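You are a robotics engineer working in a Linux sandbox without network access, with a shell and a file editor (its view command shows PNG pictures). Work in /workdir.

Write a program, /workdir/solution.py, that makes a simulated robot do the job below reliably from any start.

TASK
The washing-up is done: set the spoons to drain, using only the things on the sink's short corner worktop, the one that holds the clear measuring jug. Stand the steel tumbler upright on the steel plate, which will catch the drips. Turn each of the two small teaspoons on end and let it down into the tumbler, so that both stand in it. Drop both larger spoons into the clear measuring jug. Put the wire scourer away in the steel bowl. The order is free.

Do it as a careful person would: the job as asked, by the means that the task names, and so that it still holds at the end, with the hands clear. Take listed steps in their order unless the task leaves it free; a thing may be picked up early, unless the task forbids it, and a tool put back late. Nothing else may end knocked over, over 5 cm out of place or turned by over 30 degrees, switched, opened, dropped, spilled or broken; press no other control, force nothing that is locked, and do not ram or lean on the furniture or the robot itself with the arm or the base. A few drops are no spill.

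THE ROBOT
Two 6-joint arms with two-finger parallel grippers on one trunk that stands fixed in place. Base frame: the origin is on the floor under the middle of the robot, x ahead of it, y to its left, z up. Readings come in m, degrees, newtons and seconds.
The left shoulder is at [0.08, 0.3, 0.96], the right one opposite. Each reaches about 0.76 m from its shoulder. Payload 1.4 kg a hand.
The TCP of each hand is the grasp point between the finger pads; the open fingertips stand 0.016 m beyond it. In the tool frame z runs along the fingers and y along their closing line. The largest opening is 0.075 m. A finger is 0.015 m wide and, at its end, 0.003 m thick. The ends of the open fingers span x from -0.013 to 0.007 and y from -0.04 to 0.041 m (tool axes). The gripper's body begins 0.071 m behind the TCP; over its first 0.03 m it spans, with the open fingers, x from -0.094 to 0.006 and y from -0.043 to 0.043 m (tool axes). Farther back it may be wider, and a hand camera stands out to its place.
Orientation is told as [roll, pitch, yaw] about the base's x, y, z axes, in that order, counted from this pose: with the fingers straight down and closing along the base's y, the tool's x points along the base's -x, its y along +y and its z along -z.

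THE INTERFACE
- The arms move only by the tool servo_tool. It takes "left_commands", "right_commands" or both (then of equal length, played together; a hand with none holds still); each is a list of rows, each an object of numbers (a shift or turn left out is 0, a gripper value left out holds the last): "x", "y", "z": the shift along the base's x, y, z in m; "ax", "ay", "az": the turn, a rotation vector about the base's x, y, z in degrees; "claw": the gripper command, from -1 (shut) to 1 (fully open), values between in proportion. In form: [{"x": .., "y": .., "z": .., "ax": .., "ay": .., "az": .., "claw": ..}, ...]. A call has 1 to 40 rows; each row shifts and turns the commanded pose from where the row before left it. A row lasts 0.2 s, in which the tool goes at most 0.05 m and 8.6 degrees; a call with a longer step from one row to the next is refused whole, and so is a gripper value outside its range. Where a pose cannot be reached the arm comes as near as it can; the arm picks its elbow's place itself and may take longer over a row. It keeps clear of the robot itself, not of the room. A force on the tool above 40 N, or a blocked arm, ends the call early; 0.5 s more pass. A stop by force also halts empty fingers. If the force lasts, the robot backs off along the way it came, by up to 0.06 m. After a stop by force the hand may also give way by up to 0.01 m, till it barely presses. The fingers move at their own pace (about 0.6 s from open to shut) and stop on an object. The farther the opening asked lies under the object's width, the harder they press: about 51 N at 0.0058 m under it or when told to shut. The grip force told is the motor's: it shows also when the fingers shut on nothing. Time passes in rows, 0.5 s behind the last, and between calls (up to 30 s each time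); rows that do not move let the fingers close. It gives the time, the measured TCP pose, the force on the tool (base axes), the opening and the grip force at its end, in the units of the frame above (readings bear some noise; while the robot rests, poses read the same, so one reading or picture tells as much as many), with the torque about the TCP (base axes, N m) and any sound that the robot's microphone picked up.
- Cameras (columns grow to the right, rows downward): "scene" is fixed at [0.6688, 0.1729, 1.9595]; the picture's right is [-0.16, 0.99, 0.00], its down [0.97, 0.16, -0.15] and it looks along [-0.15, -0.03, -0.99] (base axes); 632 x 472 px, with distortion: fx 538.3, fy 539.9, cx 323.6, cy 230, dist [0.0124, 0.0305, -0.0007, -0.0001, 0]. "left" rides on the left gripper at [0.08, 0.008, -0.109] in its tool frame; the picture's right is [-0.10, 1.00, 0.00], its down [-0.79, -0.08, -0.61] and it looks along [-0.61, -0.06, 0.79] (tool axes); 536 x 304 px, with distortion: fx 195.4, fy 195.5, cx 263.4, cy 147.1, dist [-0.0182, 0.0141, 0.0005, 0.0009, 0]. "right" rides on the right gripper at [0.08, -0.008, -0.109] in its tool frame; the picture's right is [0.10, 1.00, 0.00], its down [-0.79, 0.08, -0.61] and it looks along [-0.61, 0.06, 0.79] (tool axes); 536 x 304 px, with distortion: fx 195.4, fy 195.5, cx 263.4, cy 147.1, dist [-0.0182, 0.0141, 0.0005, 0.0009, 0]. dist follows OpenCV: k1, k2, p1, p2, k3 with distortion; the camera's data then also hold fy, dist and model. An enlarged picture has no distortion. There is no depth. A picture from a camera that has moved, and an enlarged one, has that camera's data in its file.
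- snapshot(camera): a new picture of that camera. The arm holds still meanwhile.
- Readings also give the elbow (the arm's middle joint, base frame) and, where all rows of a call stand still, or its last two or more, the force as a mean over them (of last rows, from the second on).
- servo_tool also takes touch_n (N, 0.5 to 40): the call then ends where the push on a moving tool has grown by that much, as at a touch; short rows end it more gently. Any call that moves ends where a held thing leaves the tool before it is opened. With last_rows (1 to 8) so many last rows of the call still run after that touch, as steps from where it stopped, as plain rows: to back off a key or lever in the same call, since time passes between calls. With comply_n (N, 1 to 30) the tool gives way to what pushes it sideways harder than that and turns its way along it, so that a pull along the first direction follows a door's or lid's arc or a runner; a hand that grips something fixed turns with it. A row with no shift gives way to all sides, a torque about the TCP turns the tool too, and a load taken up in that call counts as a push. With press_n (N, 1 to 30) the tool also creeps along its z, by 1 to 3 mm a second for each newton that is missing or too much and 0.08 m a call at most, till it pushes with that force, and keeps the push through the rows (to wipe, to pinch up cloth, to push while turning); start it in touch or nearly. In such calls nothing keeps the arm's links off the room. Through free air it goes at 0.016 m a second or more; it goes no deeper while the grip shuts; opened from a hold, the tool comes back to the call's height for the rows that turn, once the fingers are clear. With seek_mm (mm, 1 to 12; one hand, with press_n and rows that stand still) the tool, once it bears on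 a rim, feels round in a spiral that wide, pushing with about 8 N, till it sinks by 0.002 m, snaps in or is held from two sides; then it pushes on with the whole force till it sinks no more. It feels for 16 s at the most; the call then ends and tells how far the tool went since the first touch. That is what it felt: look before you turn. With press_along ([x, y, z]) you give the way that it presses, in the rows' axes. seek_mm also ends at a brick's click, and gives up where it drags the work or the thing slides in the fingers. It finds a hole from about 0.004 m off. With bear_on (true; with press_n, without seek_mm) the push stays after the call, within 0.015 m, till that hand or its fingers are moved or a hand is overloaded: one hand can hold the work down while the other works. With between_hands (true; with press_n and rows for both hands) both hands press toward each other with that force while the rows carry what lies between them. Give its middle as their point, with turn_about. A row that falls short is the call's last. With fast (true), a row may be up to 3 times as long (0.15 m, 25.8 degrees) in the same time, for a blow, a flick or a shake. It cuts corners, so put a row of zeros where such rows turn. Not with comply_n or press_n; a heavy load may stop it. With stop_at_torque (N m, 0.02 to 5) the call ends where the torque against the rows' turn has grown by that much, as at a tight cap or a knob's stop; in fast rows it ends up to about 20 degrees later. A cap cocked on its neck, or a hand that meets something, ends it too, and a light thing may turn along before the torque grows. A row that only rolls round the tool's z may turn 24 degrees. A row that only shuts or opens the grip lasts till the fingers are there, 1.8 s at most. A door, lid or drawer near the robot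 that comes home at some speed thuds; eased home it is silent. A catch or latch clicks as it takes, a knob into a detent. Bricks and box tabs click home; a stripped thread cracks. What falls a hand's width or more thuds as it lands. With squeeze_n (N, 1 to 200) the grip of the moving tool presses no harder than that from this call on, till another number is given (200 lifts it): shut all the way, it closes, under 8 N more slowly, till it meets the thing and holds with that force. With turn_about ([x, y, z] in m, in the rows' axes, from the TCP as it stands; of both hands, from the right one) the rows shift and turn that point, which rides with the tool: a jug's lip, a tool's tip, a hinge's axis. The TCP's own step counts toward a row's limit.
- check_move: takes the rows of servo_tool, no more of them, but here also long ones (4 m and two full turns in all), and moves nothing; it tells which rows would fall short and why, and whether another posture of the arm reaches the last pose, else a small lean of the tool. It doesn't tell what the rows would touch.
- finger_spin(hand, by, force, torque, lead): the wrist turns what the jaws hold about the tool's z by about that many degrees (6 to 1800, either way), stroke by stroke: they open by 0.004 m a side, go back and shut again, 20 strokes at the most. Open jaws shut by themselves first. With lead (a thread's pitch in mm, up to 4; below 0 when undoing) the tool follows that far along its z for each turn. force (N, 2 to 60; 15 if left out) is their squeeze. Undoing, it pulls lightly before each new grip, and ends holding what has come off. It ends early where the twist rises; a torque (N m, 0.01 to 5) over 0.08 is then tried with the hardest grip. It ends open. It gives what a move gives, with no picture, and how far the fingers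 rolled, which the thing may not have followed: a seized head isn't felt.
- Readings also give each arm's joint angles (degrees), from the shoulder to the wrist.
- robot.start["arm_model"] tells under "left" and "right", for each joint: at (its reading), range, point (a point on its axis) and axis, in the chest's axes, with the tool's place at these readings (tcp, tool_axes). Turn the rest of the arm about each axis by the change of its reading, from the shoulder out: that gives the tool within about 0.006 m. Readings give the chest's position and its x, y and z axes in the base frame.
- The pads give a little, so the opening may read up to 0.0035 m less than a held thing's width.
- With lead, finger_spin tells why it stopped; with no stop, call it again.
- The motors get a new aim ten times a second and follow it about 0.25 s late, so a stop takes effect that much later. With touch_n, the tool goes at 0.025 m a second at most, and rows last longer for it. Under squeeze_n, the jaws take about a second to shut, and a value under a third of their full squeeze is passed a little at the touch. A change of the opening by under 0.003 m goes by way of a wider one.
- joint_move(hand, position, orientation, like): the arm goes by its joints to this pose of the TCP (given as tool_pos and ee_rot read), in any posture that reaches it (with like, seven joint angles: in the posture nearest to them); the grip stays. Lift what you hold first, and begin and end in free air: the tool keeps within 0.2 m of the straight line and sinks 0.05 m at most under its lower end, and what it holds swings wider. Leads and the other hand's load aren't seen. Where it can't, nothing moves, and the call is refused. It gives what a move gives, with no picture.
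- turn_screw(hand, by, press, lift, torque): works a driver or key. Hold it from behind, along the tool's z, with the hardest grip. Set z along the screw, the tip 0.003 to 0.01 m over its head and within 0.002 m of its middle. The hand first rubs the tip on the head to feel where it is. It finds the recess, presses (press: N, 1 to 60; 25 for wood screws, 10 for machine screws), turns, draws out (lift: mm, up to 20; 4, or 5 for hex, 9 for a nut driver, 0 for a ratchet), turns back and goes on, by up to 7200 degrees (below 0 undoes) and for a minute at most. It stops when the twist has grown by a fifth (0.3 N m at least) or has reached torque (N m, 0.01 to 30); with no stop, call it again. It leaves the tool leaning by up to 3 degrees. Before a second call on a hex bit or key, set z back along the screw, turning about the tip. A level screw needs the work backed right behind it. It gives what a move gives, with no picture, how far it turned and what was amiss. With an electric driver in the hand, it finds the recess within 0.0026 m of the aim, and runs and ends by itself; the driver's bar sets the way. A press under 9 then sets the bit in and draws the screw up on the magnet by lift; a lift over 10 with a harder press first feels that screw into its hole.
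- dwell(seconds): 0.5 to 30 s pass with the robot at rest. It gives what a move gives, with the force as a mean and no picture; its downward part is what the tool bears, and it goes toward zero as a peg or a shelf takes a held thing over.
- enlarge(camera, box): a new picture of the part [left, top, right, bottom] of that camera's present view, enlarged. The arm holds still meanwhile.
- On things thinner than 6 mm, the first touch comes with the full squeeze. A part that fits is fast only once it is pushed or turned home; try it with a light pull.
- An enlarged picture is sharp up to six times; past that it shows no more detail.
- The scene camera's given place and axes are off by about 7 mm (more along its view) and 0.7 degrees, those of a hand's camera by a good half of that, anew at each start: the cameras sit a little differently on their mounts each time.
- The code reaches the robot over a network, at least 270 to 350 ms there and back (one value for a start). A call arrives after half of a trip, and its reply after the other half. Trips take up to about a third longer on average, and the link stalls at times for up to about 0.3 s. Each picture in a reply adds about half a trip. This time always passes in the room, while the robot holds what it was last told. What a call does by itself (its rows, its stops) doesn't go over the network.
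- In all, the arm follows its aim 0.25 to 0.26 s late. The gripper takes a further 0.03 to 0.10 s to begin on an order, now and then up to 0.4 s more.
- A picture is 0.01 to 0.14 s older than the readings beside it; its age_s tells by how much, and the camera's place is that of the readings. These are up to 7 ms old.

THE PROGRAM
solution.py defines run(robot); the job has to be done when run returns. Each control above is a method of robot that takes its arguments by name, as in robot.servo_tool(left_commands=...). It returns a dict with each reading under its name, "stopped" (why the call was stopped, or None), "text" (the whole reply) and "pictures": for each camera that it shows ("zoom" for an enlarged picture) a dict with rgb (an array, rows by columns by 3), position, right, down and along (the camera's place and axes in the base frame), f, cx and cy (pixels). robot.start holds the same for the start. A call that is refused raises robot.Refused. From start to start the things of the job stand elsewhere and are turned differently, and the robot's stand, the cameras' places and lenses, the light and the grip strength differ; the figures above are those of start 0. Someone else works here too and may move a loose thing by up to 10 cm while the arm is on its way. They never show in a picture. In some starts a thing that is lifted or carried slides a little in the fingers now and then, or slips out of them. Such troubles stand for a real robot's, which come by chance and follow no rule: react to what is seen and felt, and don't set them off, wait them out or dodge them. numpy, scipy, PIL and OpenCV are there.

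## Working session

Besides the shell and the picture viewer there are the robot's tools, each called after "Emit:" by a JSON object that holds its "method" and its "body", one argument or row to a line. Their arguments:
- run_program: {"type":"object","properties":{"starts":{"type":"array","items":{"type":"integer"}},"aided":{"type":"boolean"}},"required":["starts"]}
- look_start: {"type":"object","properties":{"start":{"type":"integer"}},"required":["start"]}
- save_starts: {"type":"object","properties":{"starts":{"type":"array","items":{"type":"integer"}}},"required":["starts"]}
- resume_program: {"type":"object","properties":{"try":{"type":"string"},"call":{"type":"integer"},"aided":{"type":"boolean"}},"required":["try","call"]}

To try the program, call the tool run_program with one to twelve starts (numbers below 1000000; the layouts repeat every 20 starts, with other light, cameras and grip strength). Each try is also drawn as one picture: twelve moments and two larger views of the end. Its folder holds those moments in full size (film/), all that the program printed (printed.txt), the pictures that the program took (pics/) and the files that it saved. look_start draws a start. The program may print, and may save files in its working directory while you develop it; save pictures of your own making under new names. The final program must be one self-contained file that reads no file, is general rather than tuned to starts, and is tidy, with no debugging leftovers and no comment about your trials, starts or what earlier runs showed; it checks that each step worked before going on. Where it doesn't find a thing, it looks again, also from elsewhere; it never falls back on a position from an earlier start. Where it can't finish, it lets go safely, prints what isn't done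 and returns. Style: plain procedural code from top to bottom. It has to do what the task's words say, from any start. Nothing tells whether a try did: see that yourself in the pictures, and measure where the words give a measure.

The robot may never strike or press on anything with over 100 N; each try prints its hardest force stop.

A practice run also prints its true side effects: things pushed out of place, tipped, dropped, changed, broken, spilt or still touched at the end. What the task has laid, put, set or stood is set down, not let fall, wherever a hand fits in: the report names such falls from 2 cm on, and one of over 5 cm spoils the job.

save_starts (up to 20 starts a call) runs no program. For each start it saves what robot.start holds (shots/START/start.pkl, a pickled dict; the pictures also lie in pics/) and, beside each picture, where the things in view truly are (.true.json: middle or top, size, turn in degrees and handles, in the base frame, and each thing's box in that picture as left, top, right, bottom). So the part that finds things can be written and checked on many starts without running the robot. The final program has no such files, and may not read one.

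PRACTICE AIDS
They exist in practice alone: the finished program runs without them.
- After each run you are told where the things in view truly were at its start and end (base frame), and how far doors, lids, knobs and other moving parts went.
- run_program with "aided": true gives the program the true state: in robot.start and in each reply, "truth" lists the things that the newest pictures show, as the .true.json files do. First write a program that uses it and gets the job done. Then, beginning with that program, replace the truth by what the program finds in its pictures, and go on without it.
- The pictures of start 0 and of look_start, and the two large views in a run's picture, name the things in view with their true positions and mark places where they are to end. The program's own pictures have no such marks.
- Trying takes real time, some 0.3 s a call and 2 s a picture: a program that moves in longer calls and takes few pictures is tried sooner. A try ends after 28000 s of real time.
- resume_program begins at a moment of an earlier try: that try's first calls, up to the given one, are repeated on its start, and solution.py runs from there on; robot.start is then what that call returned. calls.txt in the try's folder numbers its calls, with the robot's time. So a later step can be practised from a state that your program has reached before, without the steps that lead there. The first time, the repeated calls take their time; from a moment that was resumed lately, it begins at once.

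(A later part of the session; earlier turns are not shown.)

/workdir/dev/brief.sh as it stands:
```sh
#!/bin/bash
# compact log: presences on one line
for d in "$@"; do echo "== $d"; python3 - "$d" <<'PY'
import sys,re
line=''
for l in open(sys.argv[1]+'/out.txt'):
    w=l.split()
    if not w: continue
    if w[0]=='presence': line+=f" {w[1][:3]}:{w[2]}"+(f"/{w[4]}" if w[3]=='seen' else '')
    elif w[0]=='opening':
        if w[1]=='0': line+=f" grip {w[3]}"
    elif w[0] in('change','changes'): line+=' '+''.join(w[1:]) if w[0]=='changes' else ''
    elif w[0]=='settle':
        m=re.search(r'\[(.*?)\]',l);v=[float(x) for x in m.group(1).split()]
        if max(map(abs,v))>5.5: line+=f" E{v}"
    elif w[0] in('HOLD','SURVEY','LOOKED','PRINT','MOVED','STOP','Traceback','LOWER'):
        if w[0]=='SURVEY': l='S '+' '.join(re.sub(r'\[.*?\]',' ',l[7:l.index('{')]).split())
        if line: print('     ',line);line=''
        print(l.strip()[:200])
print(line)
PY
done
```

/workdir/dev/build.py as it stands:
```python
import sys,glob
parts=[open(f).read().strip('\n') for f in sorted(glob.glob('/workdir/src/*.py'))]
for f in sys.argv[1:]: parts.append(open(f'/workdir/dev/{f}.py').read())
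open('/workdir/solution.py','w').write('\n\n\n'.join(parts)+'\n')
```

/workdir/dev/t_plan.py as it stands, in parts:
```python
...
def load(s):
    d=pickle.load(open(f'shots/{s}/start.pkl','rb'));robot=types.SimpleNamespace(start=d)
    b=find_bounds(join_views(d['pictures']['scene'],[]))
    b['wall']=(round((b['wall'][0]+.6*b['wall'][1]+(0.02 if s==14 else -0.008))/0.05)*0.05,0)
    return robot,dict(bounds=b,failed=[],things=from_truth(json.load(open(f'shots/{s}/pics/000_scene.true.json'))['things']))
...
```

View /workdir/runs/020_start148/film.png

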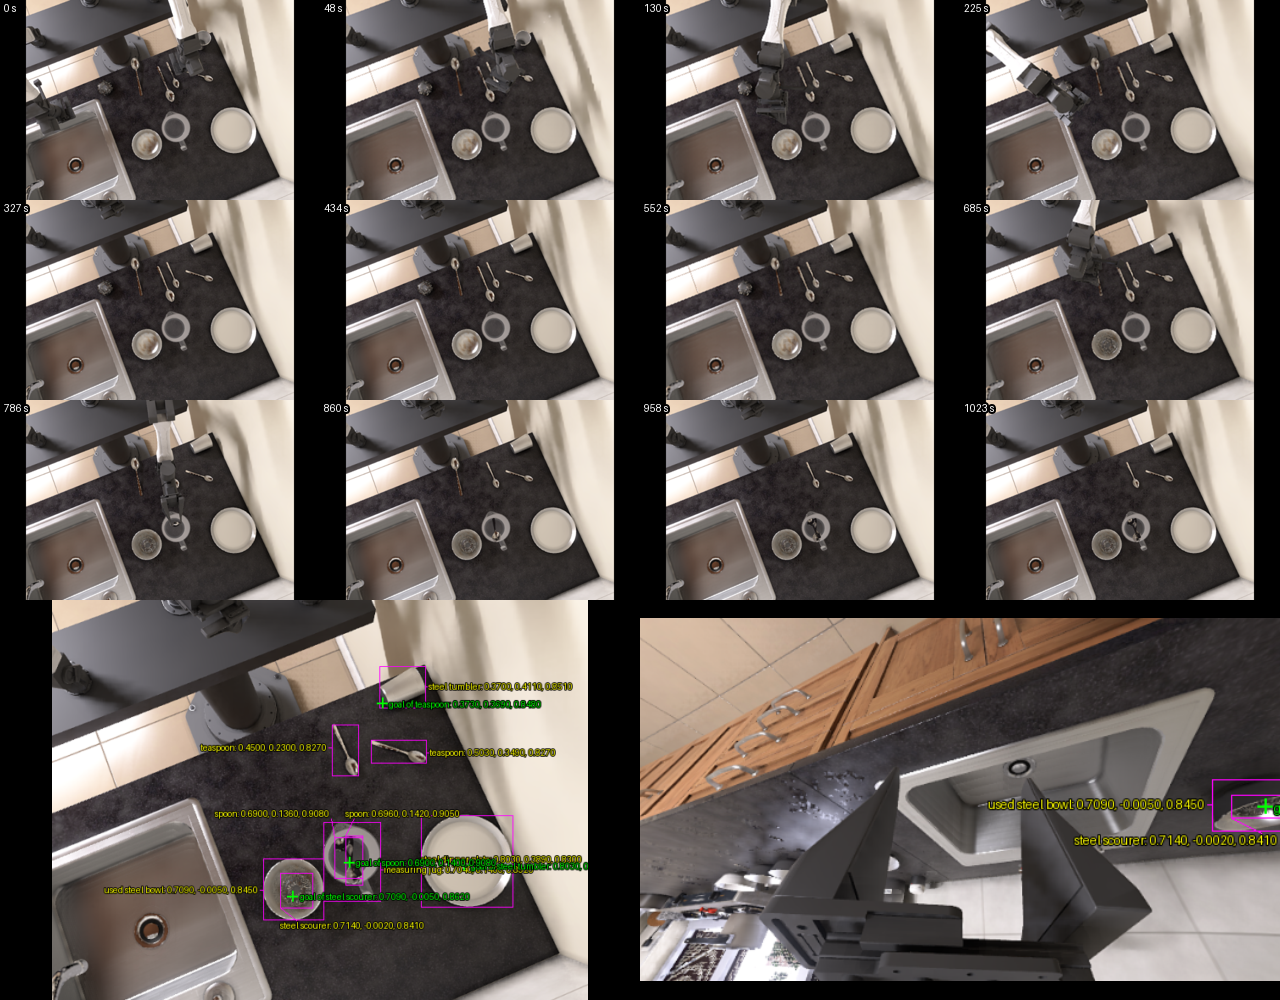

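View /workdir/runs/020_start149/film.png

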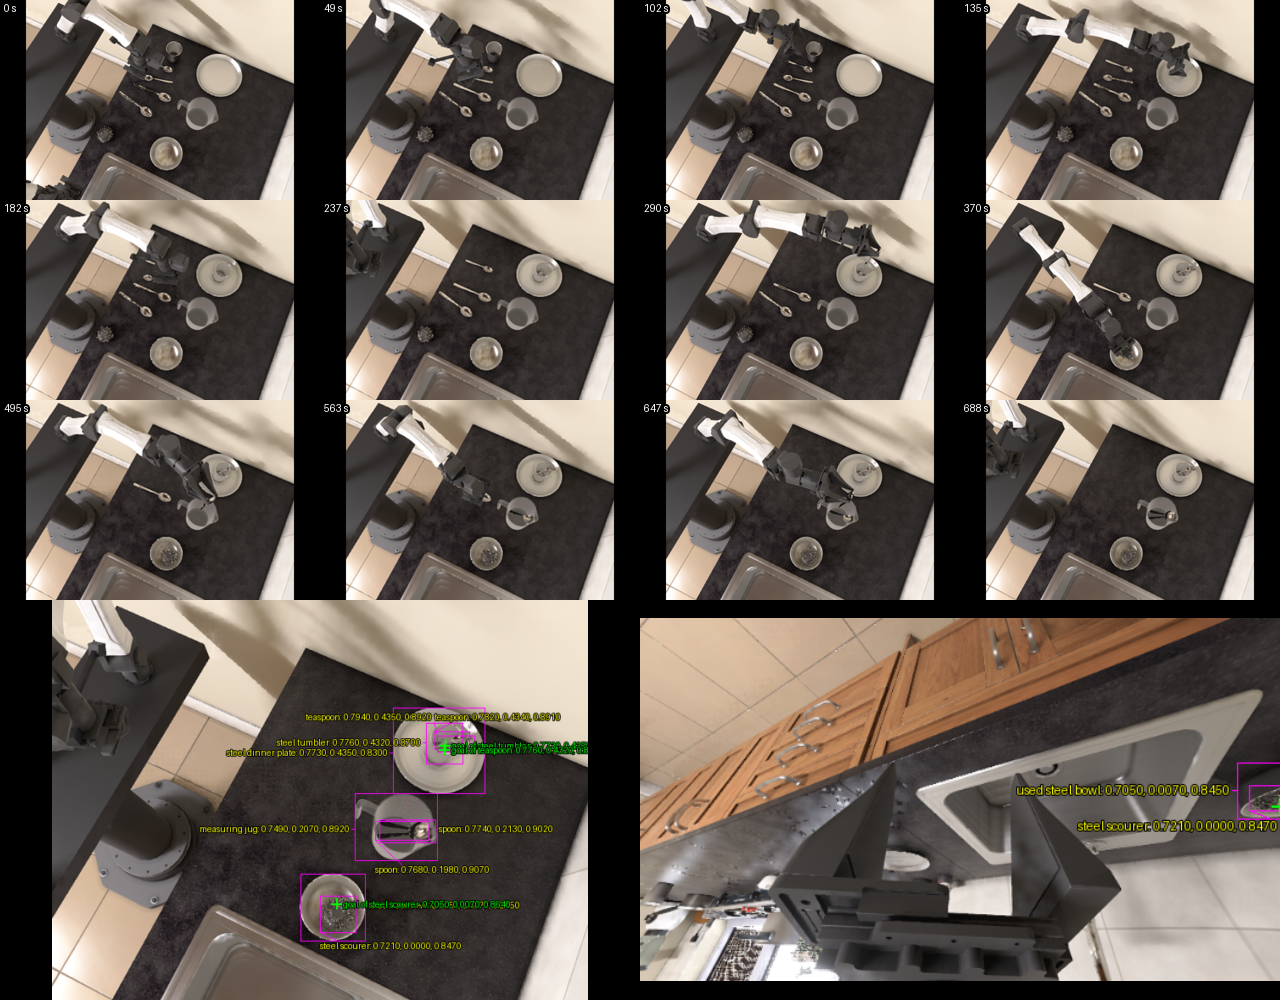

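```bash
cd /workdir; cp solution.py /tmp/final_019.py; for s in 148 149; do echo; echo $s; awk '{printf "%s %s %s; ", $1,$2,substr($4,1,4)}' runs/020_start$s/calls.txt | sed -E 's/[0-9]+ [0-9.]+ enla; //g' | cut -c1-2600; done; ls runs/020_start148/pics | grep -v zoom | grep png | tr '\n' ' ' | cut -c1-1500
```

```text
148
1 4.0 serv; 2 6.8 serv; 3 7.2 snap; 13 26.8 serv; 15 32.0 serv; 16 32.3 snap; 17 42.2 serv; 18 42.5 snap; 19 47.8 serv; 20 48.1 snap; 21 56.7 serv; 22 57.0 snap; 23 64.0 serv; 24 64.3 snap; 25 68.5 serv; 26 68.8 snap; 27 75.9 serv; 28 76.2 snap; 38 99.4 serv; 39 100.9 serv; 40 101.2 snap; 41 102.4 snap; 43 106.0 serv; 44 107.5 serv; 45 107.9 snap; 55 129.3 serv; 56 129.7 snap; 57 139.6 serv; 58 139.9 snap; 59 145.2 serv; 60 145.6 snap; 61 153.9 serv; 62 154.2 snap; 63 160.8 serv; 64 161.2 snap; 65 165.3 serv; 66 165.7 snap; 67 172.0 serv; 68 172.4 snap; 78 212.0 serv; 80 217.1 serv; 81 217.4 snap; 82 224.8 serv; 83 225.1 snap; 84 230.5 serv; 85 230.8 snap; 86 237.8 serv; 87 238.2 snap; 88 244.4 serv; 89 244.8 snap; 99 283.9 serv; 100 284.3 snap; 101 294.1 serv; 102 294.5 snap; 103 299.6 serv; 104 299.9 snap; 105 308.4 serv; 106 308.8 snap; 107 315.5 serv; 108 315.9 snap; 109 319.9 serv; 110 320.2 snap; 111 327.0 serv; 112 327.4 snap; 122 358.9 serv; 123 360.3 serv; 124 360.7 snap; 125 361.7 snap; 127 365.5 serv; 128 366.9 serv; 129 370.9 serv; 130 371.2 snap; 140 391.0 serv; 141 391.3 snap; 142 401.1 serv; 143 401.5 snap; 144 406.7 serv; 145 407.0 snap; 146 415.4 serv; 147 415.7 snap; 148 422.5 serv; 149 422.8 snap; 150 427.0 serv; 151 427.4 snap; 152 433.7 serv; 153 434.0 snap; 163 465.1 serv; 164 466.5 serv; 165 466.9 snap; 166 467.9 snap; 168 470.4 serv; 169 470.8 snap; 171 473.4 serv; 172 473.8 snap; 174 476.7 serv; 175 477.0 snap; 177 479.6 serv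; 178 481.4 serv; 179 483.3 serv; 180 485.8 serv; 181 487.2 serv; 182 491.4 serv; 183 491.7 snap; 193 509.5 serv; 194 509.9 snap; 195 519.6 serv; 196 519.9 snap; 197 525.0 serv; 198 525.4 snap; 199 533.7 serv; 200 534.1 snap; 201 540.4 serv; 202 540.7 snap; 203 544.8 serv; 204 545.2 snap; 205 551.8 serv; 206 552.1 snap; 216 590.7 serv; 217 592.1 serv; 218 592.5 snap; 219 595.6 serv; 220 596.0 snap; 221 598.2 serv; 222 598.6 snap; 223 600.7 serv; 224 601.1 snap; 225 603.0 serv; 226 604.5 serv; 227 607.0 serv; 228 613.6 serv; 229 616.1 serv; 230 616.5 snap; 232 620.8 serv; 233 623.4 serv; 234 626.4 serv; 235 629.2 serv; 236 629.6 snap; 238 633.9 serv; 239 636.8 serv; 240 638.2 serv; 241 644.1 serv; 242 644.4 snap; 252 661.2 serv; 253 661.5 snap; 254 671.2 serv; 255 671.5 snap; 256 676.4 serv; 257 676.7 snap; 258 685.0 serv; 259 685.4 snap; 260 692.2 serv; 261 692.5 snap; 262 696.7 serv; 263 697.0 snap; 264 703.4 serv; 265 703.8 snap; 275 742.6 serv; 276 744.4 serv; 277 744.7 snap; 278 748.0 serv; 279 748.4 snap; 280 750.4 serv; 281 750.7 snap; 282 753.0 serv; 283 753.4 snap; 284 755.0 serv; 285 756.1 serv; 286 

149
1 4.0 serv; 2 6.8 serv; 3 7.2 snap; 13 27.6 serv; 15 32.8 serv; 16 33.1 snap; 17 43.2 serv; 18 43.6 snap; 19 48.9 serv; 20 49.3 snap; 21 57.8 serv; 22 58.1 snap; 23 64.6 serv; 24 65.0 snap; 25 69.2 serv; 26 69.5 snap; 27 76.0 serv; 28 76.3 snap; 38 98.5 serv; 39 100.0 serv; 40 100.4 snap; 41 101.5 snap; 43 103.9 serv; 44 104.3 snap; 46 107.0 serv; 47 108.1 serv; 48 108.4 snap; 50 111.4 serv; 51 111.7 snap; 53 114.4 serv; 54 116.2 serv; 55 118.7 serv; 56 124.0 serv; 57 126.6 serv; 58 129.2 serv; 59 131.8 serv; 60 134.5 serv; 61 134.8 snap; 63 139.6 serv; 64 141.0 serv; 65 142.8 serv; 66 143.2 snap; 68 146.7 serv; 69 149.3 serv; 70 150.8 serv; 71 157.7 serv; 72 158.1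 snap; 82 181.4 serv; 83 183.3 serv; 84 183.7 snap; 85 186.9 serv; 86 187.3 snap; 87 189.2 serv; 88 189.5 snap; 89 191.6 serv; 90 191.9 snap; 91 193.9 serv; 92 194.9 serv; 93 196.7 serv; 94 199.3 serv; 95 206.6 serv; 96 206.9 snap; 98 211.2 serv; 99 212.4 serv; 100 214.9 serv; 101 216.2 serv; 102 218.2 serv; 103 219.8 serv; 104 221.2 serv; 105 221.5 snap; 107 225.0 serv; 108 227.7 serv; 109 229.5 serv; 110 236.7 serv; 111 237.1 snap; 121 264.5 serv; 122 266.2 serv; 123 266.5 snap; 124 269.9 serv; 125 270.3 snap; 126 272.4 serv; 127 272.8 snap; 128 274.9 serv; 129 275.3 snap; 130 276.9 serv; 131 278.6 serv; 132 281.2 serv; 133 289.3 serv; 134 289.7 snap; 136 293.7 serv; 137 295.0 serv; 138 296.5 serv; 139 298.7 serv; 140 300.0 serv; 141 301.5 serv; 142 303.0 serv; 143 304.4 serv; 144 305.9 serv; 145 307.4 serv; 146 307.8 snap; 148 311.6 serv; 149 314.3 serv; 150 316.0 serv; 151 323.1 serv; 152 323.5 snap; 162 342.6 serv; 163 344.1 serv; 164 344.5 snap; 165 347.7 serv; 166 348.0 snap; 167 349.9 serv; 168 350.3 snap; 169 352.6 serv; 170 353.0 snap; 171 354.9 serv; 172 356.6 serv; 173 359.0 serv; 174 365.4 serv; 175 367.6 serv; 176 370.1 serv; 177 370.5 snap; 179 374.7 serv; 180 377.2 serv; 181 380.1 serv; 182 382.9 serv; 183 383.3 snap; 185 386.8 serv; 186 389.4 serv; 187 390.9 serv; 188 396.6 serv; 189 396.9 snap; 199 420.5 serv; 200 422.2 serv; 201 422.6 snap; 202 427.2 serv; 203 429.7 serv; 204 430.9 serv; 205 432.4 serv; 206 433.9 serv; 207 439.4 serv; 208 439.7 snap; 218 461.4 serv; 219 462.9 serv; 220 463.2 snap; 221 466.6 serv; 222 467.9 serv; 223 468.2 snap; 224 470.1 serv; 225 472.1 serv; 226 473.6 serv; 227 474.0 snap; 228 476.3 serv; 229 477.8 serv; 230 478.1 snap; 231 480.0 serv; 232 481.1 serv; 233 482.8 serv; 234 484.5 serv; 235 486.8 serv; 236 494.8 serv; 237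 495.9 serv; 238 497.2 serv; 239 499.1 serv; 240 500.3 serv; 241 500.6 snap; 243 503.4 serv; 244 504.9 serv; 245 506.3 serv; 2
000_left.png 000_right.png 000_scene.png 004_scene.png 019_left.png 022_left.png 025_left.png 028_left.png 031_left.png 033_left.png 036_scene.png 049_left.png 050_scene.png 054_scene.png 066_left.png 069_left.png 071_left.png 074_left.png 076_left.png 079_left.png 081_scene.png 095_right.png 098_right.png 100_right.png 103_right.png 105_scene.png 117_left.png 119_left.png 122_left.png 124_left.png 126_left.png 129_left.png 131_scene.png 144_left.png 145_scene.png 150_scene.png 162_left.png 164_left.png 166_left.png 169_left.png 171_left.png 173_left.png 175_scene.png 188_left.png 189_scene.png 192_scene.png 195_scene.png 198_scene.png 206_scene.png 217_left.png 220_left.png 222_left.png 224_left.png 226_left.png 228_left.png 231_scene.png 244_right.png 246_right.png 248_right.png 250_right.png 256_scene.png 262_scene.png 268_scene.png 279_left.png 281_left.png 283_left.png 286_left.png 288_left.png 290_left.png 292_scene.png 305_left.png 307_left.png 309_left.png 311_left.png 318_scene.png 331_scene.png 337_scene.png 348_left.png 350_left.png 352_left.png 355_left.png 357_left.png 359_left.png 361_scene.png 373_left.png 375_left.png 378_left.png 380_left.png 386_scene.png 400_scene.png 406_scene.png 417_left.png 419_left.png 421_left.png 423_left.png 425_left.png 428_left.png 430_scene.png 
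```

```bash
cd /workdir; python3 - <<'E'
import cv2,numpy as np
d='runs/020_start148/pics/'
o=[]
for f in ('036_scene','050_scene','054_scene'):
    im=cv2.imread(d+f+'.png')[0:230,300:600];im=cv2.resize(im,(536,411),interpolation=cv2.INTER_CUBIC);cv2.putText(im,f,(5,20),0,0.7,(0,255,255),2);o.append(im)
p=[]
for f in ('033_left','049_left','066_left'):
    im=cv2.imread(d+f+'.png');cv2.putText(im,f,(5,20),0,0.7,(0,255,255),2);p.append(im)
cv2.imwrite('view/a.png',np.vstack([np.hstack(o),np.hstack(p)]))
E
ls runs/020_start149/pics | grep -v zoom | grep png | awk -F_ '$1>195 && $1<250' | tr '\n' ' '
```

```text
201_scene.png 207_scene.png 213_scene.png 226_left.png 233_scene.png 245_left.png 249_left.png 
```

View /workdir/view/a.png

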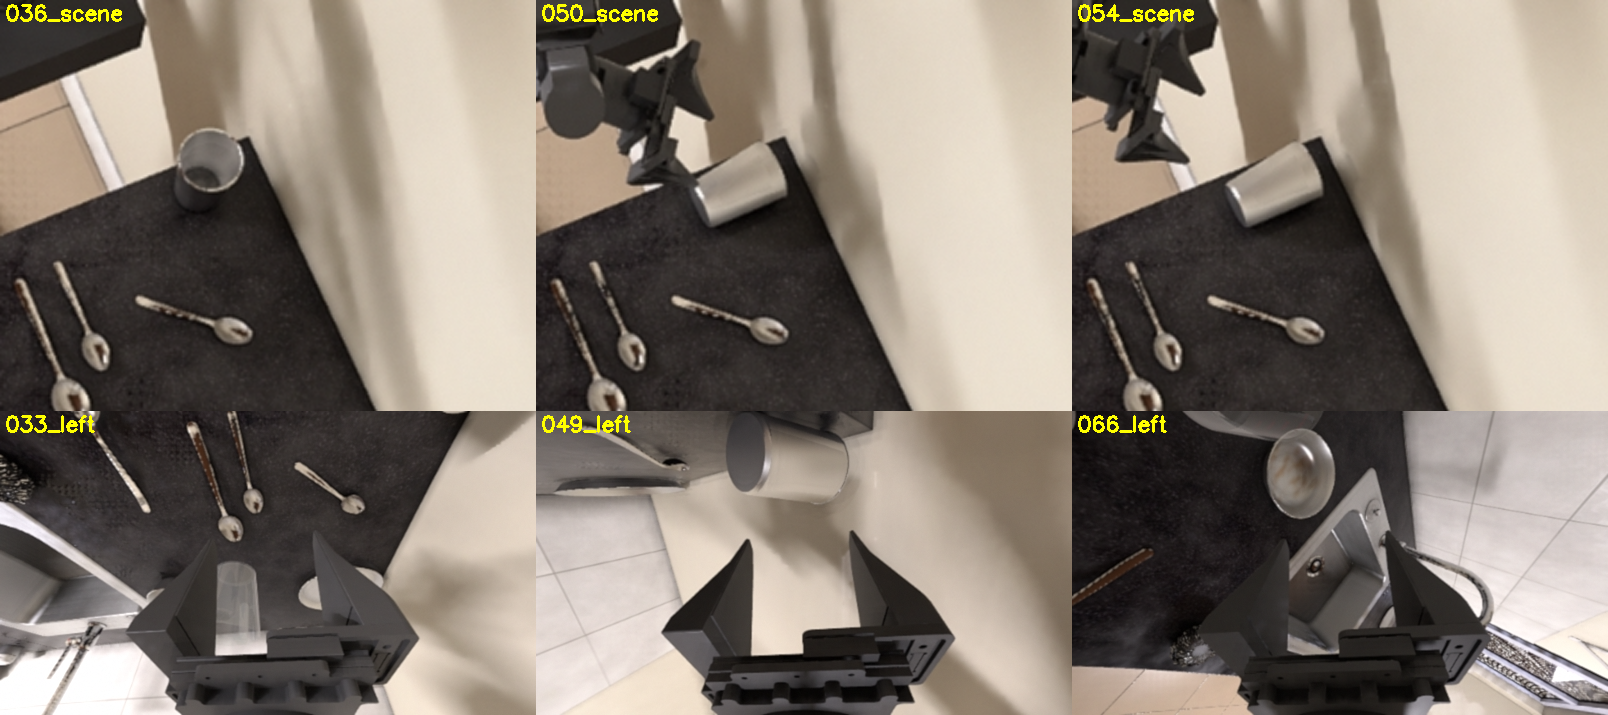

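```bash
cd /workdir; python3 dev/build.py wrap e6
```

```text
(no output)
```

Emit:
{"method": "run_program", "body": {
  "starts": [148,149],
  "aided": true
}}

```text
start 148: the program ran to its end; ended at 631 s after 312 calls; force stops 0; side effects: none; picture: runs/021_start148/film.png
truly, at the start (base frame, m): steel tumbler middle [0.363, 0.417, 0.866], turned 83.0 degrees; steel dinner plate middle [0.803, 0.389, 0.83], turned -40.0 degrees; teaspoon middle [0.503, 0.349, 0.827], turned 47.0 degrees; tumbler top [0.363, 0.417, 0.824], turned 83.0 degrees; teaspoon middle [0.45, 0.23, 0.827], turned 0.0 degrees; spoon middle [0.478, 0.18, 0.829], turned 0.0 degrees; measuring jug middle [0.705, 0.14, 0.892], turned 0.0 degrees; spoon middle [0.395, 0.071, 0.829], turned 169.0 degrees; steel scourer middle [0.389, -0.092, 0.837], turned -170.0 degrees; used steel bowl middle [0.709, -0.004, 0.845], turned -175.0 degrees; sink unit cupboard door middle [0.374, 0.218, 0.47], turned to 0.0 degrees (shut 0.0, open 94.0)
truly, at the end (base frame, m): steel tumbler middle [0.776, 0.381, 0.87], turned 37.0 degrees; steel dinner plate middle [0.803, 0.389, 0.83], turned -40.0 degrees; teaspoon middle [0.785, 0.385, 0.89], turned 1.0 degrees; tumbler top [0.776, 0.381, 0.828], turned 37.0 degrees; teaspoon middle [0.782, 0.382, 0.891], turned 18.0 degrees; spoon middle [0.694, 0.133, 0.905], turned -6.0 degrees; measuring jug middle [0.704, 0.14, 0.892], turned 0.0 degrees; spoon middle [0.694, 0.146, 0.907], turned 162.0 degrees; steel scourer middle [0.717, 0.0, 0.841], turned -178.0 degrees; used steel bowl middle [0.708, -0.004, 0.845], turned -176.0 degrees
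truly, parts that move: sink unit cupboard door turns from 0 (shut) to 94 (open) degrees: 0 at the start, 0 to 0 on the way, 0 at the end; tap spout turns from 0 (shut) to 60 (open) degrees: 0 at the start, 0 to 0 on the way, 0 at the end
The job is done.

start 149: the program ran to its end; ended at 1111 s after 497 calls; force stops 13, the hardest at 40 N; side effects: none; picture: runs/021_start149/film.png
truly, at the start (base frame, m): steel tumbler middle [0.543, 0.43, 0.866], turned -169.0 degrees; steel dinner plate middle [0.773, 0.435, 0.83], turned 134.0 degrees; teaspoon middle [0.5, 0.36, 0.827], turned 0.0 degrees; teaspoon middle [0.527, 0.295, 0.827], turned -165.0 degrees; spoon middle [0.528, 0.23, 0.829], turned 0.0 degrees; measuring jug middle [0.749, 0.207, 0.892], turned 177.0 degrees; spoon middle [0.484, 0.148, 0.829], turned -12.0 degrees; steel scourer middle [0.431, -0.034, 0.837], turned 152.0 degrees; used steel bowl middle [0.705, 0.007, 0.845], turned 83.0 degrees; sink unit cupboard door middle [0.424, 0.268, 0.47], turned to 0.0 degrees (shut 0.0, open 94.0)
truly, at the end (base frame, m): steel tumbler middle [0.776, 0.434, 0.87], turned -173.0 degrees; steel dinner plate middle [0.773, 0.435, 0.83], turned 134.0 degrees; teaspoon middle [0.783, 0.441, 0.89], turned 19.0 degrees; teaspoon middle [0.791, 0.436, 0.891], turned -171.0 degrees; spoon middle [0.76, 0.207, 0.909], turned -21.0 degrees; measuring jug middle [0.747, 0.207, 0.892], turned 178.0 degrees; spoon middle [0.77, 0.206, 0.901], turned 0.0 degrees; steel scourer middle [0.715, 0.006, 0.845], turned 171.0 degrees; used steel bowl middle [0.701, 0.01, 0.845], turned 83.0 degrees
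truly, parts that move: sink unit cupboard door turns from 0 (shut) to 94 (open) degrees: 0 at the start, 0 to 0 on the way, 0 at the end; tap spout turns from 0 (shut) to 60 (open) degrees: 0 at the start, 0 to 0 on the way, 0 at the end
ce on the tool passed its limit at 40 N (the readings are from after the stop); the commanded pose is now the measured one
withdraw: the left arm stopped: stopped in row 5 (left hand): the force on the tool passed its limit at 40 N (the readings are from after the stop); the commanded pose is now the measured one
put: the load does not go down
take: the left arm stopped: stopped in row 3 (left hand): the force on the tool passed its limit at 40 N (the readings are from after the stop); the commanded pose is now the measured one
withdraw: the left arm stopped: stopped in row 3 (left hand): the force on the tool passed its limit at 40 N (the readings are from after the stop); the commanded pose is now the measured one
withdraw: the left arm stopped: stopped in row 4 (left hand): the force on the tool passed its limit at 40 N (the readings are from after the stop); the commanded pose is now the measured one
withdraw: the left arm stopped: stopped in row 3 (left hand): the force on the tool passed its limit at 40 N (the readings are from after the stop); the commanded pose is now the measured one
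put: the left arm stopped: stopped in row 5 (left hand): the held thing left the tool; the commanded pose is now the measured one
take: a pose is out of reach
withdraw: a pose is out of reach
withdraw: a pose is out of reach
withdraw: a pose is out of reach
travel: the left arm stopped: stopped in row 2 (left hand): the force on the tool passed its limit at 40 N (the readings are from after the stop); the commanded pose is now the measured one
put: the load does not go down
take: the left arm stopped: stopped in row 4 (left hand): the force on the tool passed its limit at 40 N (the readings are from after the stop); the commanded pose is now the measured one
withdraw: the left arm stopped: stopped in row 5 (left hand): the force on the tool passed its limit at 40 N (the readings are from after the stop); the commanded pose is now the measured one
withdraw: the left arm stopped: stopped in row 4 (left hand): the force on the tool passed its limit at 40 N (the readings are from after the stop); the commanded pose is now the measured one
withdraw: the left arm stopped: stopped in row 4 (left hand): the force on the tool passed its limit at 40 N (the readings are from after the stop); the commanded pose is now the measured one
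put: the left arm stopped: stopped in row 1 (left hand): the held thing left the tool; the commanded pose is now the measured one
The job is done.
```

```bash
cd /workdir; dev/brief.sh runs/021_start148 | grep -v "^ *\[('\(jug\|tum\)" | cut -c1-170| head -14;  grep SURVEY runs/021_start148/out.txt | head -2; dev/brief.sh runs/021_start149 | grep -v '^S ' | grep -v "^ *\[('\(jug\|tum\)" | sed 's/(the readings are.*measured one//; s/the left arm stopped: //; s/(left hand): the force on the tool passed its limit at//' | grep -v "^STOP" | cut -c1-170
```

```text
== runs/021_start148
S pla 0.90 bow 0.90 jug 0.71 tum 0.92 sco 0.55 tea 0.85 tea 0.82 spo 0.82 spo 0.67
S pla 0.90 bow 0.90 jug 0.71 tum 0.92 sco 0.56 tea 0.85 tea 0.82 spo 0.82 spo 0.67
LOOKED left 6 [-0.62  0.36 -0.9  -1.33  0.51  3.22  0.54] 9 9 n37 t73.8
HOLD tumbler left cost 1.3/2.7 beta 20 end -1 lever 0.074 width 0.0660  n37 t73.8
       tum:0.97 tum:0.97 tum:0.97 tum:0.95 grip 0.0661 pla:0.92
LOWER 1/-18 -4/-1 -1/3 3/13 err [ 1. -0.  3.] gap 5  entry off [ 1. -4. -3.] low -4 tilt 1 n64 t142.1
S pla 0.90 bow 0.90 jug 0.71 tum 0.81 sco 0.56 tea 0.85 tea 0.82 spo 0.82 spo 0.67
HOLD teaspoon left cost 0.9/1.6 beta -20 end -1 lever 0.123 width 0.0288  n80 t156.9
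       tea:0.59/56 tea:0.55/56 tea:0.52/57 tea:0.50/57 grip 0.0258 tum:0.84
LOWER -5/-12 -4/-17 0/-16 3/8 -1/6 1/7 -0/7 1/8 err [-0.  1.  1.] gap 15  entry off [-1.  3. -1.] low -2 tilt 72/73 n105 t222.5
S pla 0.90 bow 0.90 jug 0.71 tum 0.66 sco 0.56 tea 0.85 spo 0.82 spo 0.67
HOLD teaspoon left cost 5.2/5.6 beta -10 end -1 lever 0.119 width 0.0288  n121 t237.4
       tea:0.61/58 tea:0.61/57 tea:0.59/56 tea:0.34/58 grip 0.0268 tum:0.74
SURVEY pla[794, 397]0.90 bow[695, 4]0.90 jug[678, 149]0.71 tum[353, 432]0.92 sco[371, -81]0.55 tea[437, 242]0.85 tea[493, 361]0.82 spo[465, 192]0.82 spo[383, 83]0.67 {'spoon': 0, 'teaspoon': 0} {} n12 t6.8
SURVEY pla[794, 397]0.90 bow[695, 4]0.90 jug[678, 149]0.71 tum[353, 432]0.92 sco[371, -81]0.56 tea[437, 242]0.85 tea[493, 361]0.82 spo[465, 192]0.82 spo[383, 83]0.67 {'spoon': 0, 'teaspoon': 0} {} n37 t73.8
== runs/021_start149
LOOKED left 6 [-0.2  -0.06 -0.38  5.36  1.51  2.57  0.52] 9 9 n37 t73.9
HOLD tumbler left cost 0.0/0.1 beta 20 end -1 lever 0.074 width 0.0660  n37 t73.9
       tum:0.97 tum:0.96 tum:0.94 tum:0.92 grip 0.0663 pla:0.92
LOWER -12/-12 -9/-21 3/4 5/10 err [ 4. -0.  5.] gap 6  entry off [-4. -1. -3.] low -4 tilt 0 n64 t137.5
HOLD teaspoon left cost 0.7/2.7 beta -10 end 1 lever 0.092 width 0.0068  n80 t152.3
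       tea:0.82/67 tea:0.77/66 tea:0.66/67 tea:0.79/65 grip 0.0063 tum:0.85
LOWER -6/-18 1/-16 -4/4 -1/6 -4/5 3/9 -2/8 err [-1.  1. -2.] gap 18  entry off [-4. -2.  2.] low -0 tilt 71/71 n104 t215.4
HOLD teaspoon left cost 0.6/0.9 beta -10 end -1 lever 0.119 width 0.0288  n120 t230.6
       tea:0.68/54 tea:0.02/54
PRINT take: the teaspoon no longer shows where it was n125 t261.4
HOLD teaspoon left cost 4.3/5.7 beta -20 end -1 lever 0.122 width 0.0288  n138 t273.1
       tea:0.67/57
PRINT take: stopped in row 4  40 N  n142 t
PRINT withdraw: stopped in row 1  40 N  n1
PRINT withdraw: stopped in row 6  40 N  n1
PRINT withdraw: stopped in row 5  40 N  n1
HOLD teaspoon left cost 2.5/7.1 beta -30 end -1 lever 0.121 width 0.0288  n156 t316.1
       tea:0.62/52 tea:0.53/57 tea:0.54/58 tea:0.61/58 grip 0.0255 tum:0.83
LOWER 7/19 err [-28.  -6. 133.] gap 143  entry off [-4. -1. 10.] low 9 tilt 80/81 n174 t371.7
PRINT put: the load does not go down n176 t371.7
LOWER -3/15 2/18 err [-9. -1. 32.] gap 35  entry off [-1.  4.  3.] low -2 tilt 2/1 n181 t387.1
HOLD teaspoon left cost 1.1/2.4 beta -20 end -1 lever 0.123 width 0.0288  n195 t398.6
       tea:0.65/56
PRINT take: stopped in row 3  40 N  n199 t
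PRINT withdraw: stopped in row 3  40 N  n2
PRINT withdraw: stopped in row 4  40 N  n2
PRINT withdraw: stopped in row 3  40 N  n2
HOLD scourer left cost 0.0/6.7 beta 50 end -1 lever 0.027 width 0.0380  n213 t443.6
       sco:0.38 sco:0.44 sco:0.39 sco:0.27 grip 0.0361 E[13.1, 0.1, 0.2] bow:0.40
LOWER -45/-26 -5/-30 2/-13 -6/-8 err [-3.  2. -6.] gap 11  entry off [-1.  1. -1.] low -10 tilt 17 n239 t527.1
HOLD spoon left cost 1.2/1.8 beta -10 end -1 lever 0.160 width 0.0389  n255 t540.8
       spo:0.53/50 E[-6.8, -0.1, 9.3] spo:0.28/44 spo:0.45/46 E[-0.2, 1.3, 7.2] spo:0.29/46 grip 0.0383 E[19.5, 0.8, -2.3] jug:0.83
MOVED spoon [ 748.  209. 1039.] tilt 79 from [ 759.  207. 1064.] hand 0.101 n 282 t 632.1
MOVED spoon [742. 209. 997.] tilt 81 from [ 748.  209. 1016.] hand 0.101 n 285 t 638.3
LOWER -16/-29 -27/-29 -13/-30 -18/-22 -21/-19 -19/-18 -17/-14 -15/-9 -3/-11 -18/-6 err [ -5.   1. -18.] gap -2  entry off [ 3. -1.  8.] low 6 tilt 82/82 n291 t649.9
MOVED spoon [771. 206. 901.] tilt 51 from [725. 212. 919.] hand 0.131 n 294 t 654.0
HOLD spoon left cost 2.7/4.5 beta -30 end -1 lever 0.161 width 0.0389  n307 t664.3
       spo:0.55/52 spo:0.50/48 spo:0.50/48 spo:0.43/47 grip 0.0366
MOVED spoon [ 762.  215. 1097.] tilt 84 from [ 752.  215. 1106.] hand 0.1 n 326 t 737.0
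       E[24.2, -0.5, -11.9] jug:0.87
MOVED spoon [760. 207. 909.] tilt 103 from [771. 206. 901.] hand 0.164 n 336 t 756.1
PRINT put: stopped in row 5 (left hand): the held thing left the tool; the commanded pose is now the measured one n336 t756.1
HOLD teaspoon left cost 4.3/5.7 beta -20 end -1 lever 0.122 width 0.0288  n350 t768.6
       tea:0.64/58
PRINT take: a pose is out of reach n353 t800.9
PRINT withdraw: a pose is out of reach n353 t800.9
PRINT withdraw: a pose is out of reach n353 t800.9
PRINT withdraw: a pose is out of reach n353 t800.9
PRINT travel: stopped in row 2  40 N  n354
HOLD teaspoon left cost 3.5/8.1 beta -30 end -1 lever 0.121 width 0.0288  n365 t810.6
       tea:0.57/48 tea:0.49/54 tea:0.22/56 tea:0.36/56 grip 0.0246 tum:0.85
LOWER 12/17 err [-20.  -4. 158.] gap 167  entry off [-3.  0.  6.] low 5 tilt 81/81 n388 t875.1
PRINT put: the load does not go down n390 t875.1
LOWER 4/18 err [ 2.  3. 43.] gap 37  entry off [-2.  4.  3.] low -4 tilt 9/2 n394 t890.5
HOLD teaspoon left cost 8.5/9.9 beta -20 end -1 lever 0.122 width 0.0288  n408 t902.1
       tea:0.63/48
PRINT take: stopped in row 4  40 N  n412 t
PRINT withdraw: stopped in row 5  40 N  n4
PRINT withdraw: stopped in row 4  40 N  n4
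PRINT withdraw: stopped in row 4  40 N  n4
HOLD teaspoon left cost 7.5/12.1 beta -30 end -1 lever 0.121 width 0.0288  n426 t948.4
       tea:0.59/56 tea:0.58/56 tea:0.57/56 tea:0.38/56 grip 0.0252
PRINT put: stopped in row 1 (left hand): the held thing left the tool; the commanded pose is now the measured one n439 t994.9
HOLD teaspoon left cost 0.9/2.3 beta -20 end -1 lever 0.123 width 0.0288  n453 t1006.5
       tea:0.52/52 tea:0.57/54 tea:0.56/56 tea:0.34/52 grip 0.0247 tum:0.85
LOWER 5/6 -4/9 2/7 -5/2 -1/1 -1/3 1/7 -1/3 -4/1 err [-1. -1. -4.] gap 16  entry off [-3. -0. 12.] low 12 tilt 83/84 n481 t1089.8
PRINT The job is done. n497 t1105.4
```

```bash
cd /workdir; export OMP_NUM_THREADS=1; cat > /tmp/j.py <<'E'
import sys,pickle,numpy as np
np.set_printoptions(precision=1,suppress=True,linewidth=200)
L=pickle.load(open(sys.argv[1]+'/log.pkl','rb'))
for a,b in zip(sys.argv[2::2],sys.argv[3::2]):
  for n in range(int(a),int(b)+1):
    name,kw,r=L[n]
    if name in('enlarge','snapshot'): continue
    rows=kw.get('left_commands',[]);s=[sum(x.get(k,0) for x in rows) for k in 'x y z ax ay az'.split()]
    print(n,name[:5],len(rows),'cmd',np.round(np.array(s)*[1e3,1e3,1e3,1,1,1]),'pos',np.round(np.array(r['left_tool_pos'])*1e3),'q',np.delete(r['left_joint angles'],2),'F',r['left_ft_force'],'STOP' if r['stopped'] else '')
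  print()
E
python3 /tmp/j.py runs/021_start149 139 146 157 181 196 203 351 355; python3 - <<'E'
import pickle
L=pickle.load(open('/workdir/runs/021_start149/log.pkl','rb'));print(L[142][2]['text'][:900])
E
```

```text
139 servo 28 cmd [ 472.  259. -115.    1.  -12.   72.] pos [613. 353. 920.] q [-3.4 58.3 32.7 63.1 96.4 -2.3] F [-10.7, -0.6, -3.0] 
140 servo 3 cmd [0. 0. 0. 0. 0. 0.] pos [614. 353. 921.] q [-3.4 58.6 32.1 63.3 96.5 -2.2] F [-9.4, -0.7, -1.9] 
142 servo 8 cmd [ 16.   6. -22.   1.  -1.   0.] pos [612. 355. 860.] q [-3.4 66.7 29.1 63.7 97.1 -2.3] F [-6.9, -1.2, -3.5] STOP
143 servo 15 cmd [-20. -10.  71.   0.  -0.   0.] pos [596. 354. 847.] q [-3.4 66.8 31.3 65.7 97.1 -2.2] F [-0.4, -1.1, 0.7] STOP
144 servo 15 cmd [-17. -10.  71.   0.  -0.   0.] pos [582. 352. 861.] q [-3.2 65.5 30.6 70.2 97.1 -2.2] F [-7.1, -0.2, -4.6] STOP
145 servo 14 cmd [-19. -10.  69.   0.  -0.   0.] pos [595. 351. 885.] q [-3.1 63.7 29.1 69.  97.1 -2. ] F [4.3, 0.6, -1.5] STOP
146 servo 24 cmd [-453. -255.  145.   -2.    4.  -71.] pos [ 143.   96. 1048.] q [ 67.9 -15.1 101.3  76.8  90.1   0.2] F [1.5, 1.3, 2.5] 

157 servo 22 cmd [ 460.  272. -117.  -12.  -14.   72.] pos [601. 367. 929.] q [-8.2 39.9 66.7 37.9 85.5 -2.9] F [-8.6, -1.3, -0.9] 
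158 servo 3 cmd [0. 0. 0. 0. 0. 0.] pos [601. 368. 929.] q [-8.2 39.9 66.6 37.9 85.5 -2.9] F [-6.6, -0.7, -0.9] 
160 servo 3 cmd [  9.   2. -36.  -0.   1.  -0.] pos [608. 369. 896.] q [-8.4 43.5 67.8 33.9 85.3 -2.9] F [-3.7, -1.5, 0.0] 
162 servo 4 cmd [  9.   1. -16.  -0.  -0.  -0.] pos [617. 370. 878.] q [-8.3 46.8 66.1 32.6 85.1 -2.9] F [-4.7, -0.1, 0.9] 
164 servo 4 cmd [ 12.  -2. -18.  -0.  -0.   0.] pos [628. 369. 860.] q [-8.2 50.5 63.7 31.1 84.6 -2.7] F [-7.8, -0.4, 0.5] 
166 servo 3 cmd [ 7.  2. -9.  1. -0.  0.] pos [638. 370. 853.] q [-8.1 52.9 61.2 30.3 85.4 -2.7] F [1.6, 1.1, 0.9] 
167 servo 3 cmd [0. 0. 0. 0. 0. 0.] pos [639. 372. 852.] q [-8.2 53.3 60.6 30.6 85.4 -2.7] F [-6.1, -0.7, -0.2] 
168 servo 11 cmd [-11.  -1.  61.   0.  -2.   0.] pos [628. 371. 901.] q [-8.2 47.4 60.6 35.8 85.5 -2.5] F [5.3, 0.0, -0.1] 
169 servo 26 cmd [121.  69. 237.   9. -79.   6.] pos [ 748.  438. 1153.] q [-12.5  49.5  65.6 -52.3  86.    3.6] F [-1.9, -1.2, 1.3] 
170 servo 4 cmd [  2.   1. -21.  -0.   1.   0.] pos [ 751.  439. 1131.] q [-12.6  51.   66.8 -53.8  86.2   3.7] F [0.8, 0.0, 0.4] 
173 servo 4 cmd [ 6.  1. -6. -0.  2. -0.] pos [ 755.  440. 1124.] q [-12.5  51.6  65.5 -51.2  86.3   3.6] F [-6.1, -1.6, 0.8] 
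174 servo 4 cmd [-2. -2. 19. -0. -1.  0.] pos [ 757.  439. 1124.] q [-12.4  51.5  65.  -49.9  86.3   3.7] F [1.2, 1.0, -1.9] 
177 servo 3 cmd [-8. -1. 16.  1. -3. -0.] pos [ 750.  439. 1137.] q [-12.5  50.7  66.1 -53.1  86.2   3.6] F [11.7, 2.3, -1.5] 
178 servo 34 cmd [-119.  -68. -252.  -10.   81.   -6.] pos [625. 373. 906.] q [-8.4 46.3 61.5 35.8 85.7 -2.4] F [-3.3, -0.1, 0.7] 
179 servo 3 cmd [  3.  -0. -13.  -0.   0.  -0.] pos [627. 372. 889.] q [-8.4 48.2 61.5 34.8 85.7 -2.4] F [-6.7, -0.4, -0.1] 
180 servo 2 cmd [  5.  -0. -10.   0.  -0.  -0.] pos [633. 372. 882.] q [-8.3 49.5 61.1 33.2 85.3 -2.7] F [-2.1, -0.8, 1.1] 
181 servo 3 cmd [-2.  1. 18.  0. -1.  1.] pos [631. 371. 886.] q [-8.3 49.3 60.3 34.7 85.4 -2.6] F [-3.1, -0.6, -3.3] 

196 servo 29 cmd [ 468.  274. -118.   -7.   -6.   72.] pos [610. 368. 932.] q [-8.  57.9 30.7 65.2 86.3 -2.9] F [-10.2, -3.1, -3.2] 
197 servo 3 cmd [0. 0. 0. 0. 0. 0.] pos [608. 368. 931.] q [-8.  58.4 29.6 66.2 86.3 -2.9] F [-0.3, -1.2, -0.1] 
199 servo 9 cmd [ 12.   2. -35.  -0.   1.  -0.] pos [605. 368. 888.] q [-8.  63.4 29.  66.4 86.3 -2.9] F [12.0, 2.7, -1.3] STOP
200 servo 14 cmd [-25.  -0.  68.   0.  -0.  -0.] pos [594. 366. 889.] q [-8.  62.7 29.8 68.6 86.3 -2.9] F [7.3, 0.2, 0.7] STOP
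201 servo 14 cmd [-25.  -0.  67.   0.  -0.  -0.] pos [592. 365. 890.] q [-7.9 63.2 28.4 70.3 86.3 -2.9] F [15.1, 1.2, 1.2] STOP
202 servo 14 cmd [-26.  -0.  67.   0.  -0.  -0.] pos [590. 366. 883.] q [-8.  63.9 28.5 70.2 86.3 -2.9] F [6.2, 0.3, -0.9] STOP
203 servo 24 cmd [-447. -269.  147.    5.   -1.  -72.] pos [ 144.   91. 1053.] q [ 67.7 -14.7 100.   76.5  89.6  -0.2] F [1.2, 0.4, 4.2] 

351 servo 28 cmd [ 470.  258. -114.    1.  -12.   72.] pos [613. 355. 919.] q [-3.3 60.5 28.7 65.7 97.3 -1.8] F [-11.3, -1.0, -3.5] 
352 servo 3 cmd [0. 0. 0. 0. 0. 0.] pos [612. 355. 915.] q [-3.3 61.  28.3 66.2 97.3 -1.8] F [-2.6, -0.1, -0.9] 
354 servo 24 cmd [-470. -258.  114.    1.   10.  -72.] pos [594. 353. 903.] q [-3.3 61.5 29.3 69.5 97.3 -1.9] F [7.5, 0.4, -0.8] STOP
355 servo 26 cmd [-452. -257.  127.    6.    1.  -73.] pos [ 148.   94. 1049.] q [ 66.5 -15.4 101.5  75.6  89.3  -1.4] F [1.2, -0.9, 3.5] 

clock: 305.4
left_tool_pos: [0.6125, 0.3554, 0.8602]
left_ee_rot: [7.9, -20.2, 1.0]
left_ft_force: [-6.9, -1.2, -3.5]
left_mean force: [-42.49, -1.73, -12.43]
left_ft_torque: [0.03, -0.02, -0.05]
left_gripper_width: 0.049
left_gripper_force: 0.0
left_joint angles: [-3.4, 66.7, 0.0, 29.1, 63.7, 97.1, -2.3]
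left_elbow: [0.3231, 0.3139, 1.0634]
right_tool_pos: [0.2496, -0.4097, 1.0294]
right_ee_rot: [-0.2, -14.9, -30.1]
right_ft_force: [-0.7, 0.2, 0.6]
right_mean force: [0.01, 1.04, 0.21]
right_ft_torque: [0.0, 0.01, -0.04]
right_gripper_width: 0.0749
right_gripper_force: 0.1
right_joint angles: [-29.9, -14.5, 0.0, 105.1, 74.5, 90.2, 0.2]
right_elbow: [0.0183, -0.2766, 1.2153]
left joints allow a turn about the tool's z of: [120.0, -120.0]
chest position: [0.0001, 0.0002, 0.96]
chest axes: [[1.0, 0.0, 0.0], [0.0, 1.0, 0.0], [0.0, 0.0, 1.0]]
stops so far: 1, the hardest at 40 N
stopped in ro
```

```bash
cd /workdir; python3 - <<'E'
import glob,re,numpy as np
allh=[]
for f in sorted(glob.glob('runs/01[3-8]*/out.txt')+glob.glob('runs/021*/out.txt')):
    hold=''
    for l in open(f):
        if l.startswith('HOLD'): hold=l.split()[1]
        if l.startswith('LOWER'):
            st=[tuple(map(int,x.split('/'))) for x in l[6:l.index(' err')].split()]
            allh.append(max(h for e,h in st))
            if allh[-1]>=13: print(f[5:-8],hold,l[6:l.index(' n',l.index('gap'))].strip())
print(len(allh),np.percentile(allh,[50,90,95]))
E
cat dev/lag.py
```

```text
013_start17 teaspoon -9/-17 2/-15 2/8 2/10 -5/6 -4/3 5/11 -1/13 13/27 err [ 3. -0. 14.] gap 34  entry off [-1. -0. -0.] low -3 tilt 72/72
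013_start17 teaspoon -6/7 1/7 -8/6 -8/-3 3/0 -2/7 -1/6 -4/1 6/7 18/25 err [ 4. -1. 19.] gap 33  entry off [-1.  0. -0.] low -1 tilt 86/86
013_start17 teaspoon 6/8 -2/7 -5/2 -1/0 0/1 2/3 -1/2 1/4 6/10 18/28 err [ 3. -0. 20.] gap 33  entry off [-1. -1.  1.] low 1 tilt 84/84
013_start18 spoon 11/10 -21/-9 -2/-13 1/4 2/6 0/6 -2/4 1/5 11/16 err [ 0. -1. 24.] gap 80  entry off [-19.   5.   0.] low -2 tilt 101/79
014_start104 tumbler -6/1 -9/3 4/14 err [1. 0. 4.] gap 6
014_start108 tumbler -3/3 -4/1 5/13 err [ 4. -0.  5.] gap 6
015_start118 spoon 33/22 err [ -3.   2. 151.] gap 168
015_start118 spoon 18/20 err [  7.  -4. 142.] gap 157
015_start118 spoon -3/4 4/13 -9/4 -3/7 -1/0 -3/3 -10/4 -1/-3 0/-1 -6/-0 1/-1 err [1. 1. 1.] gap 17
015_start118 spoon 19/11 -4/6 2/-0 -2/7 -4/5 -4/4 -1/5 0/11 9/23 err [ 0. -0. 23.] gap 78
017_start137 spoon -7/-17 -2/-19 0/-18 3/-16 -3/6 -2/5 -0/5 -0/5 2/11 5/16 19/33 err [-0. -2. 35.] gap 61
017_start138 spoon 6/-2 -9/5 2/-10 5/7 -6/4 -4/6 -7/4 -1/7 10/18 err [-1. -0. 55.] gap 73
018_start122 spoon -8/-16 -7/-23 1/-22 -1/3 -2/2 -3/3 -2/2 1/4 -1/3 -1/3 6/10 20/28 err [-2. -3. 36.] gap 54
018_start159 scourer 1/-11 -1/3 -2/1 7/13 -5/8 err [ 0. -0. -5.] gap 16
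021_start148 tumbler 1/-18 -4/-1 -1/3 3/13 err [ 1. -0.  3.] gap 5  entry off [ 1. -4. -3.] low -4 tilt 1
021_start149 teaspoon 7/19 err [-28.  -6. 133.] gap 143  entry off [-4. -1. 10.] low 9 tilt 80/81
021_start149 teaspoon -3/15 2/18 err [-9. -1. 32.] gap 35  entry off [-1.  4.  3.] low -2 tilt 2/1
021_start149 teaspoon 12/17 err [-20.  -4. 158.] gap 167  entry off [-3.  0.  6.] low 5 tilt 81/81
021_start149 teaspoon 4/18 err [ 2.  3. 43.] gap 37  entry off [-2.  4.  3.] low -4 tilt 9/2
315 [ 7. 10. 13.]
import sys,pickle,glob
for f in sorted(glob.glob('src/[12]*.py')): exec(open(f).read())
np.set_printoptions(precision=2,suppress=True,linewidth=190,floatmode='fixed',sign=' ')
def series(run,side='left'):
    L=pickle.load(open(run+'/log.pkl','rb'));p,R=read_pose(L[0][2],side);out=[]
    for i,(n,kw,r) in enumerate(L):
        if n=='servo_tool' and side+'_commands' in kw:
            rows=kw[side+'_commands'];path=[solve_joints(side,(p,R))]
            for w in rows:
                p=p+[w.get(k,0) for k in 'xyz'];R=turn(np.array([w.get(k,0) for k in('ax','ay','az')])*DEG)@R;path.append(solve_joints(side,(p,R)))
            m=read_pose(r,side)
            out.append(dict(i=i,path=np.array(path),aim=path[-1],q=solve_joints(side,m),pos=m[0],cmd=p,stopped=r['stopped'],rows=len(rows),t=r['clock'],F=r[side+'_ft_force'],claw='claw' in rows[0]))
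            if r['stopped']: p,R=m
    return out
if __name__=='__main__':
    S=series(sys.argv[1],sys.argv[4] if len(sys.argv)>4 else 'left');a,b=int(sys.argv[2]),int(sys.argv[3])
    for u,v in zip(S,S[1:]):
        if a<=v['i']<=b: print(v['i'],v['rows'],'q',np.round(v['q']/DEG).astype(int),'daim',(v['aim']-u['aim'])/DEG,'lag',(v['aim']-v['q'])/DEG,'z %.1f cmd %.1f'%(v['pos'][2]*1000,v['cmd'][2]*1000),(v['stopped'] or '')[:40])
```

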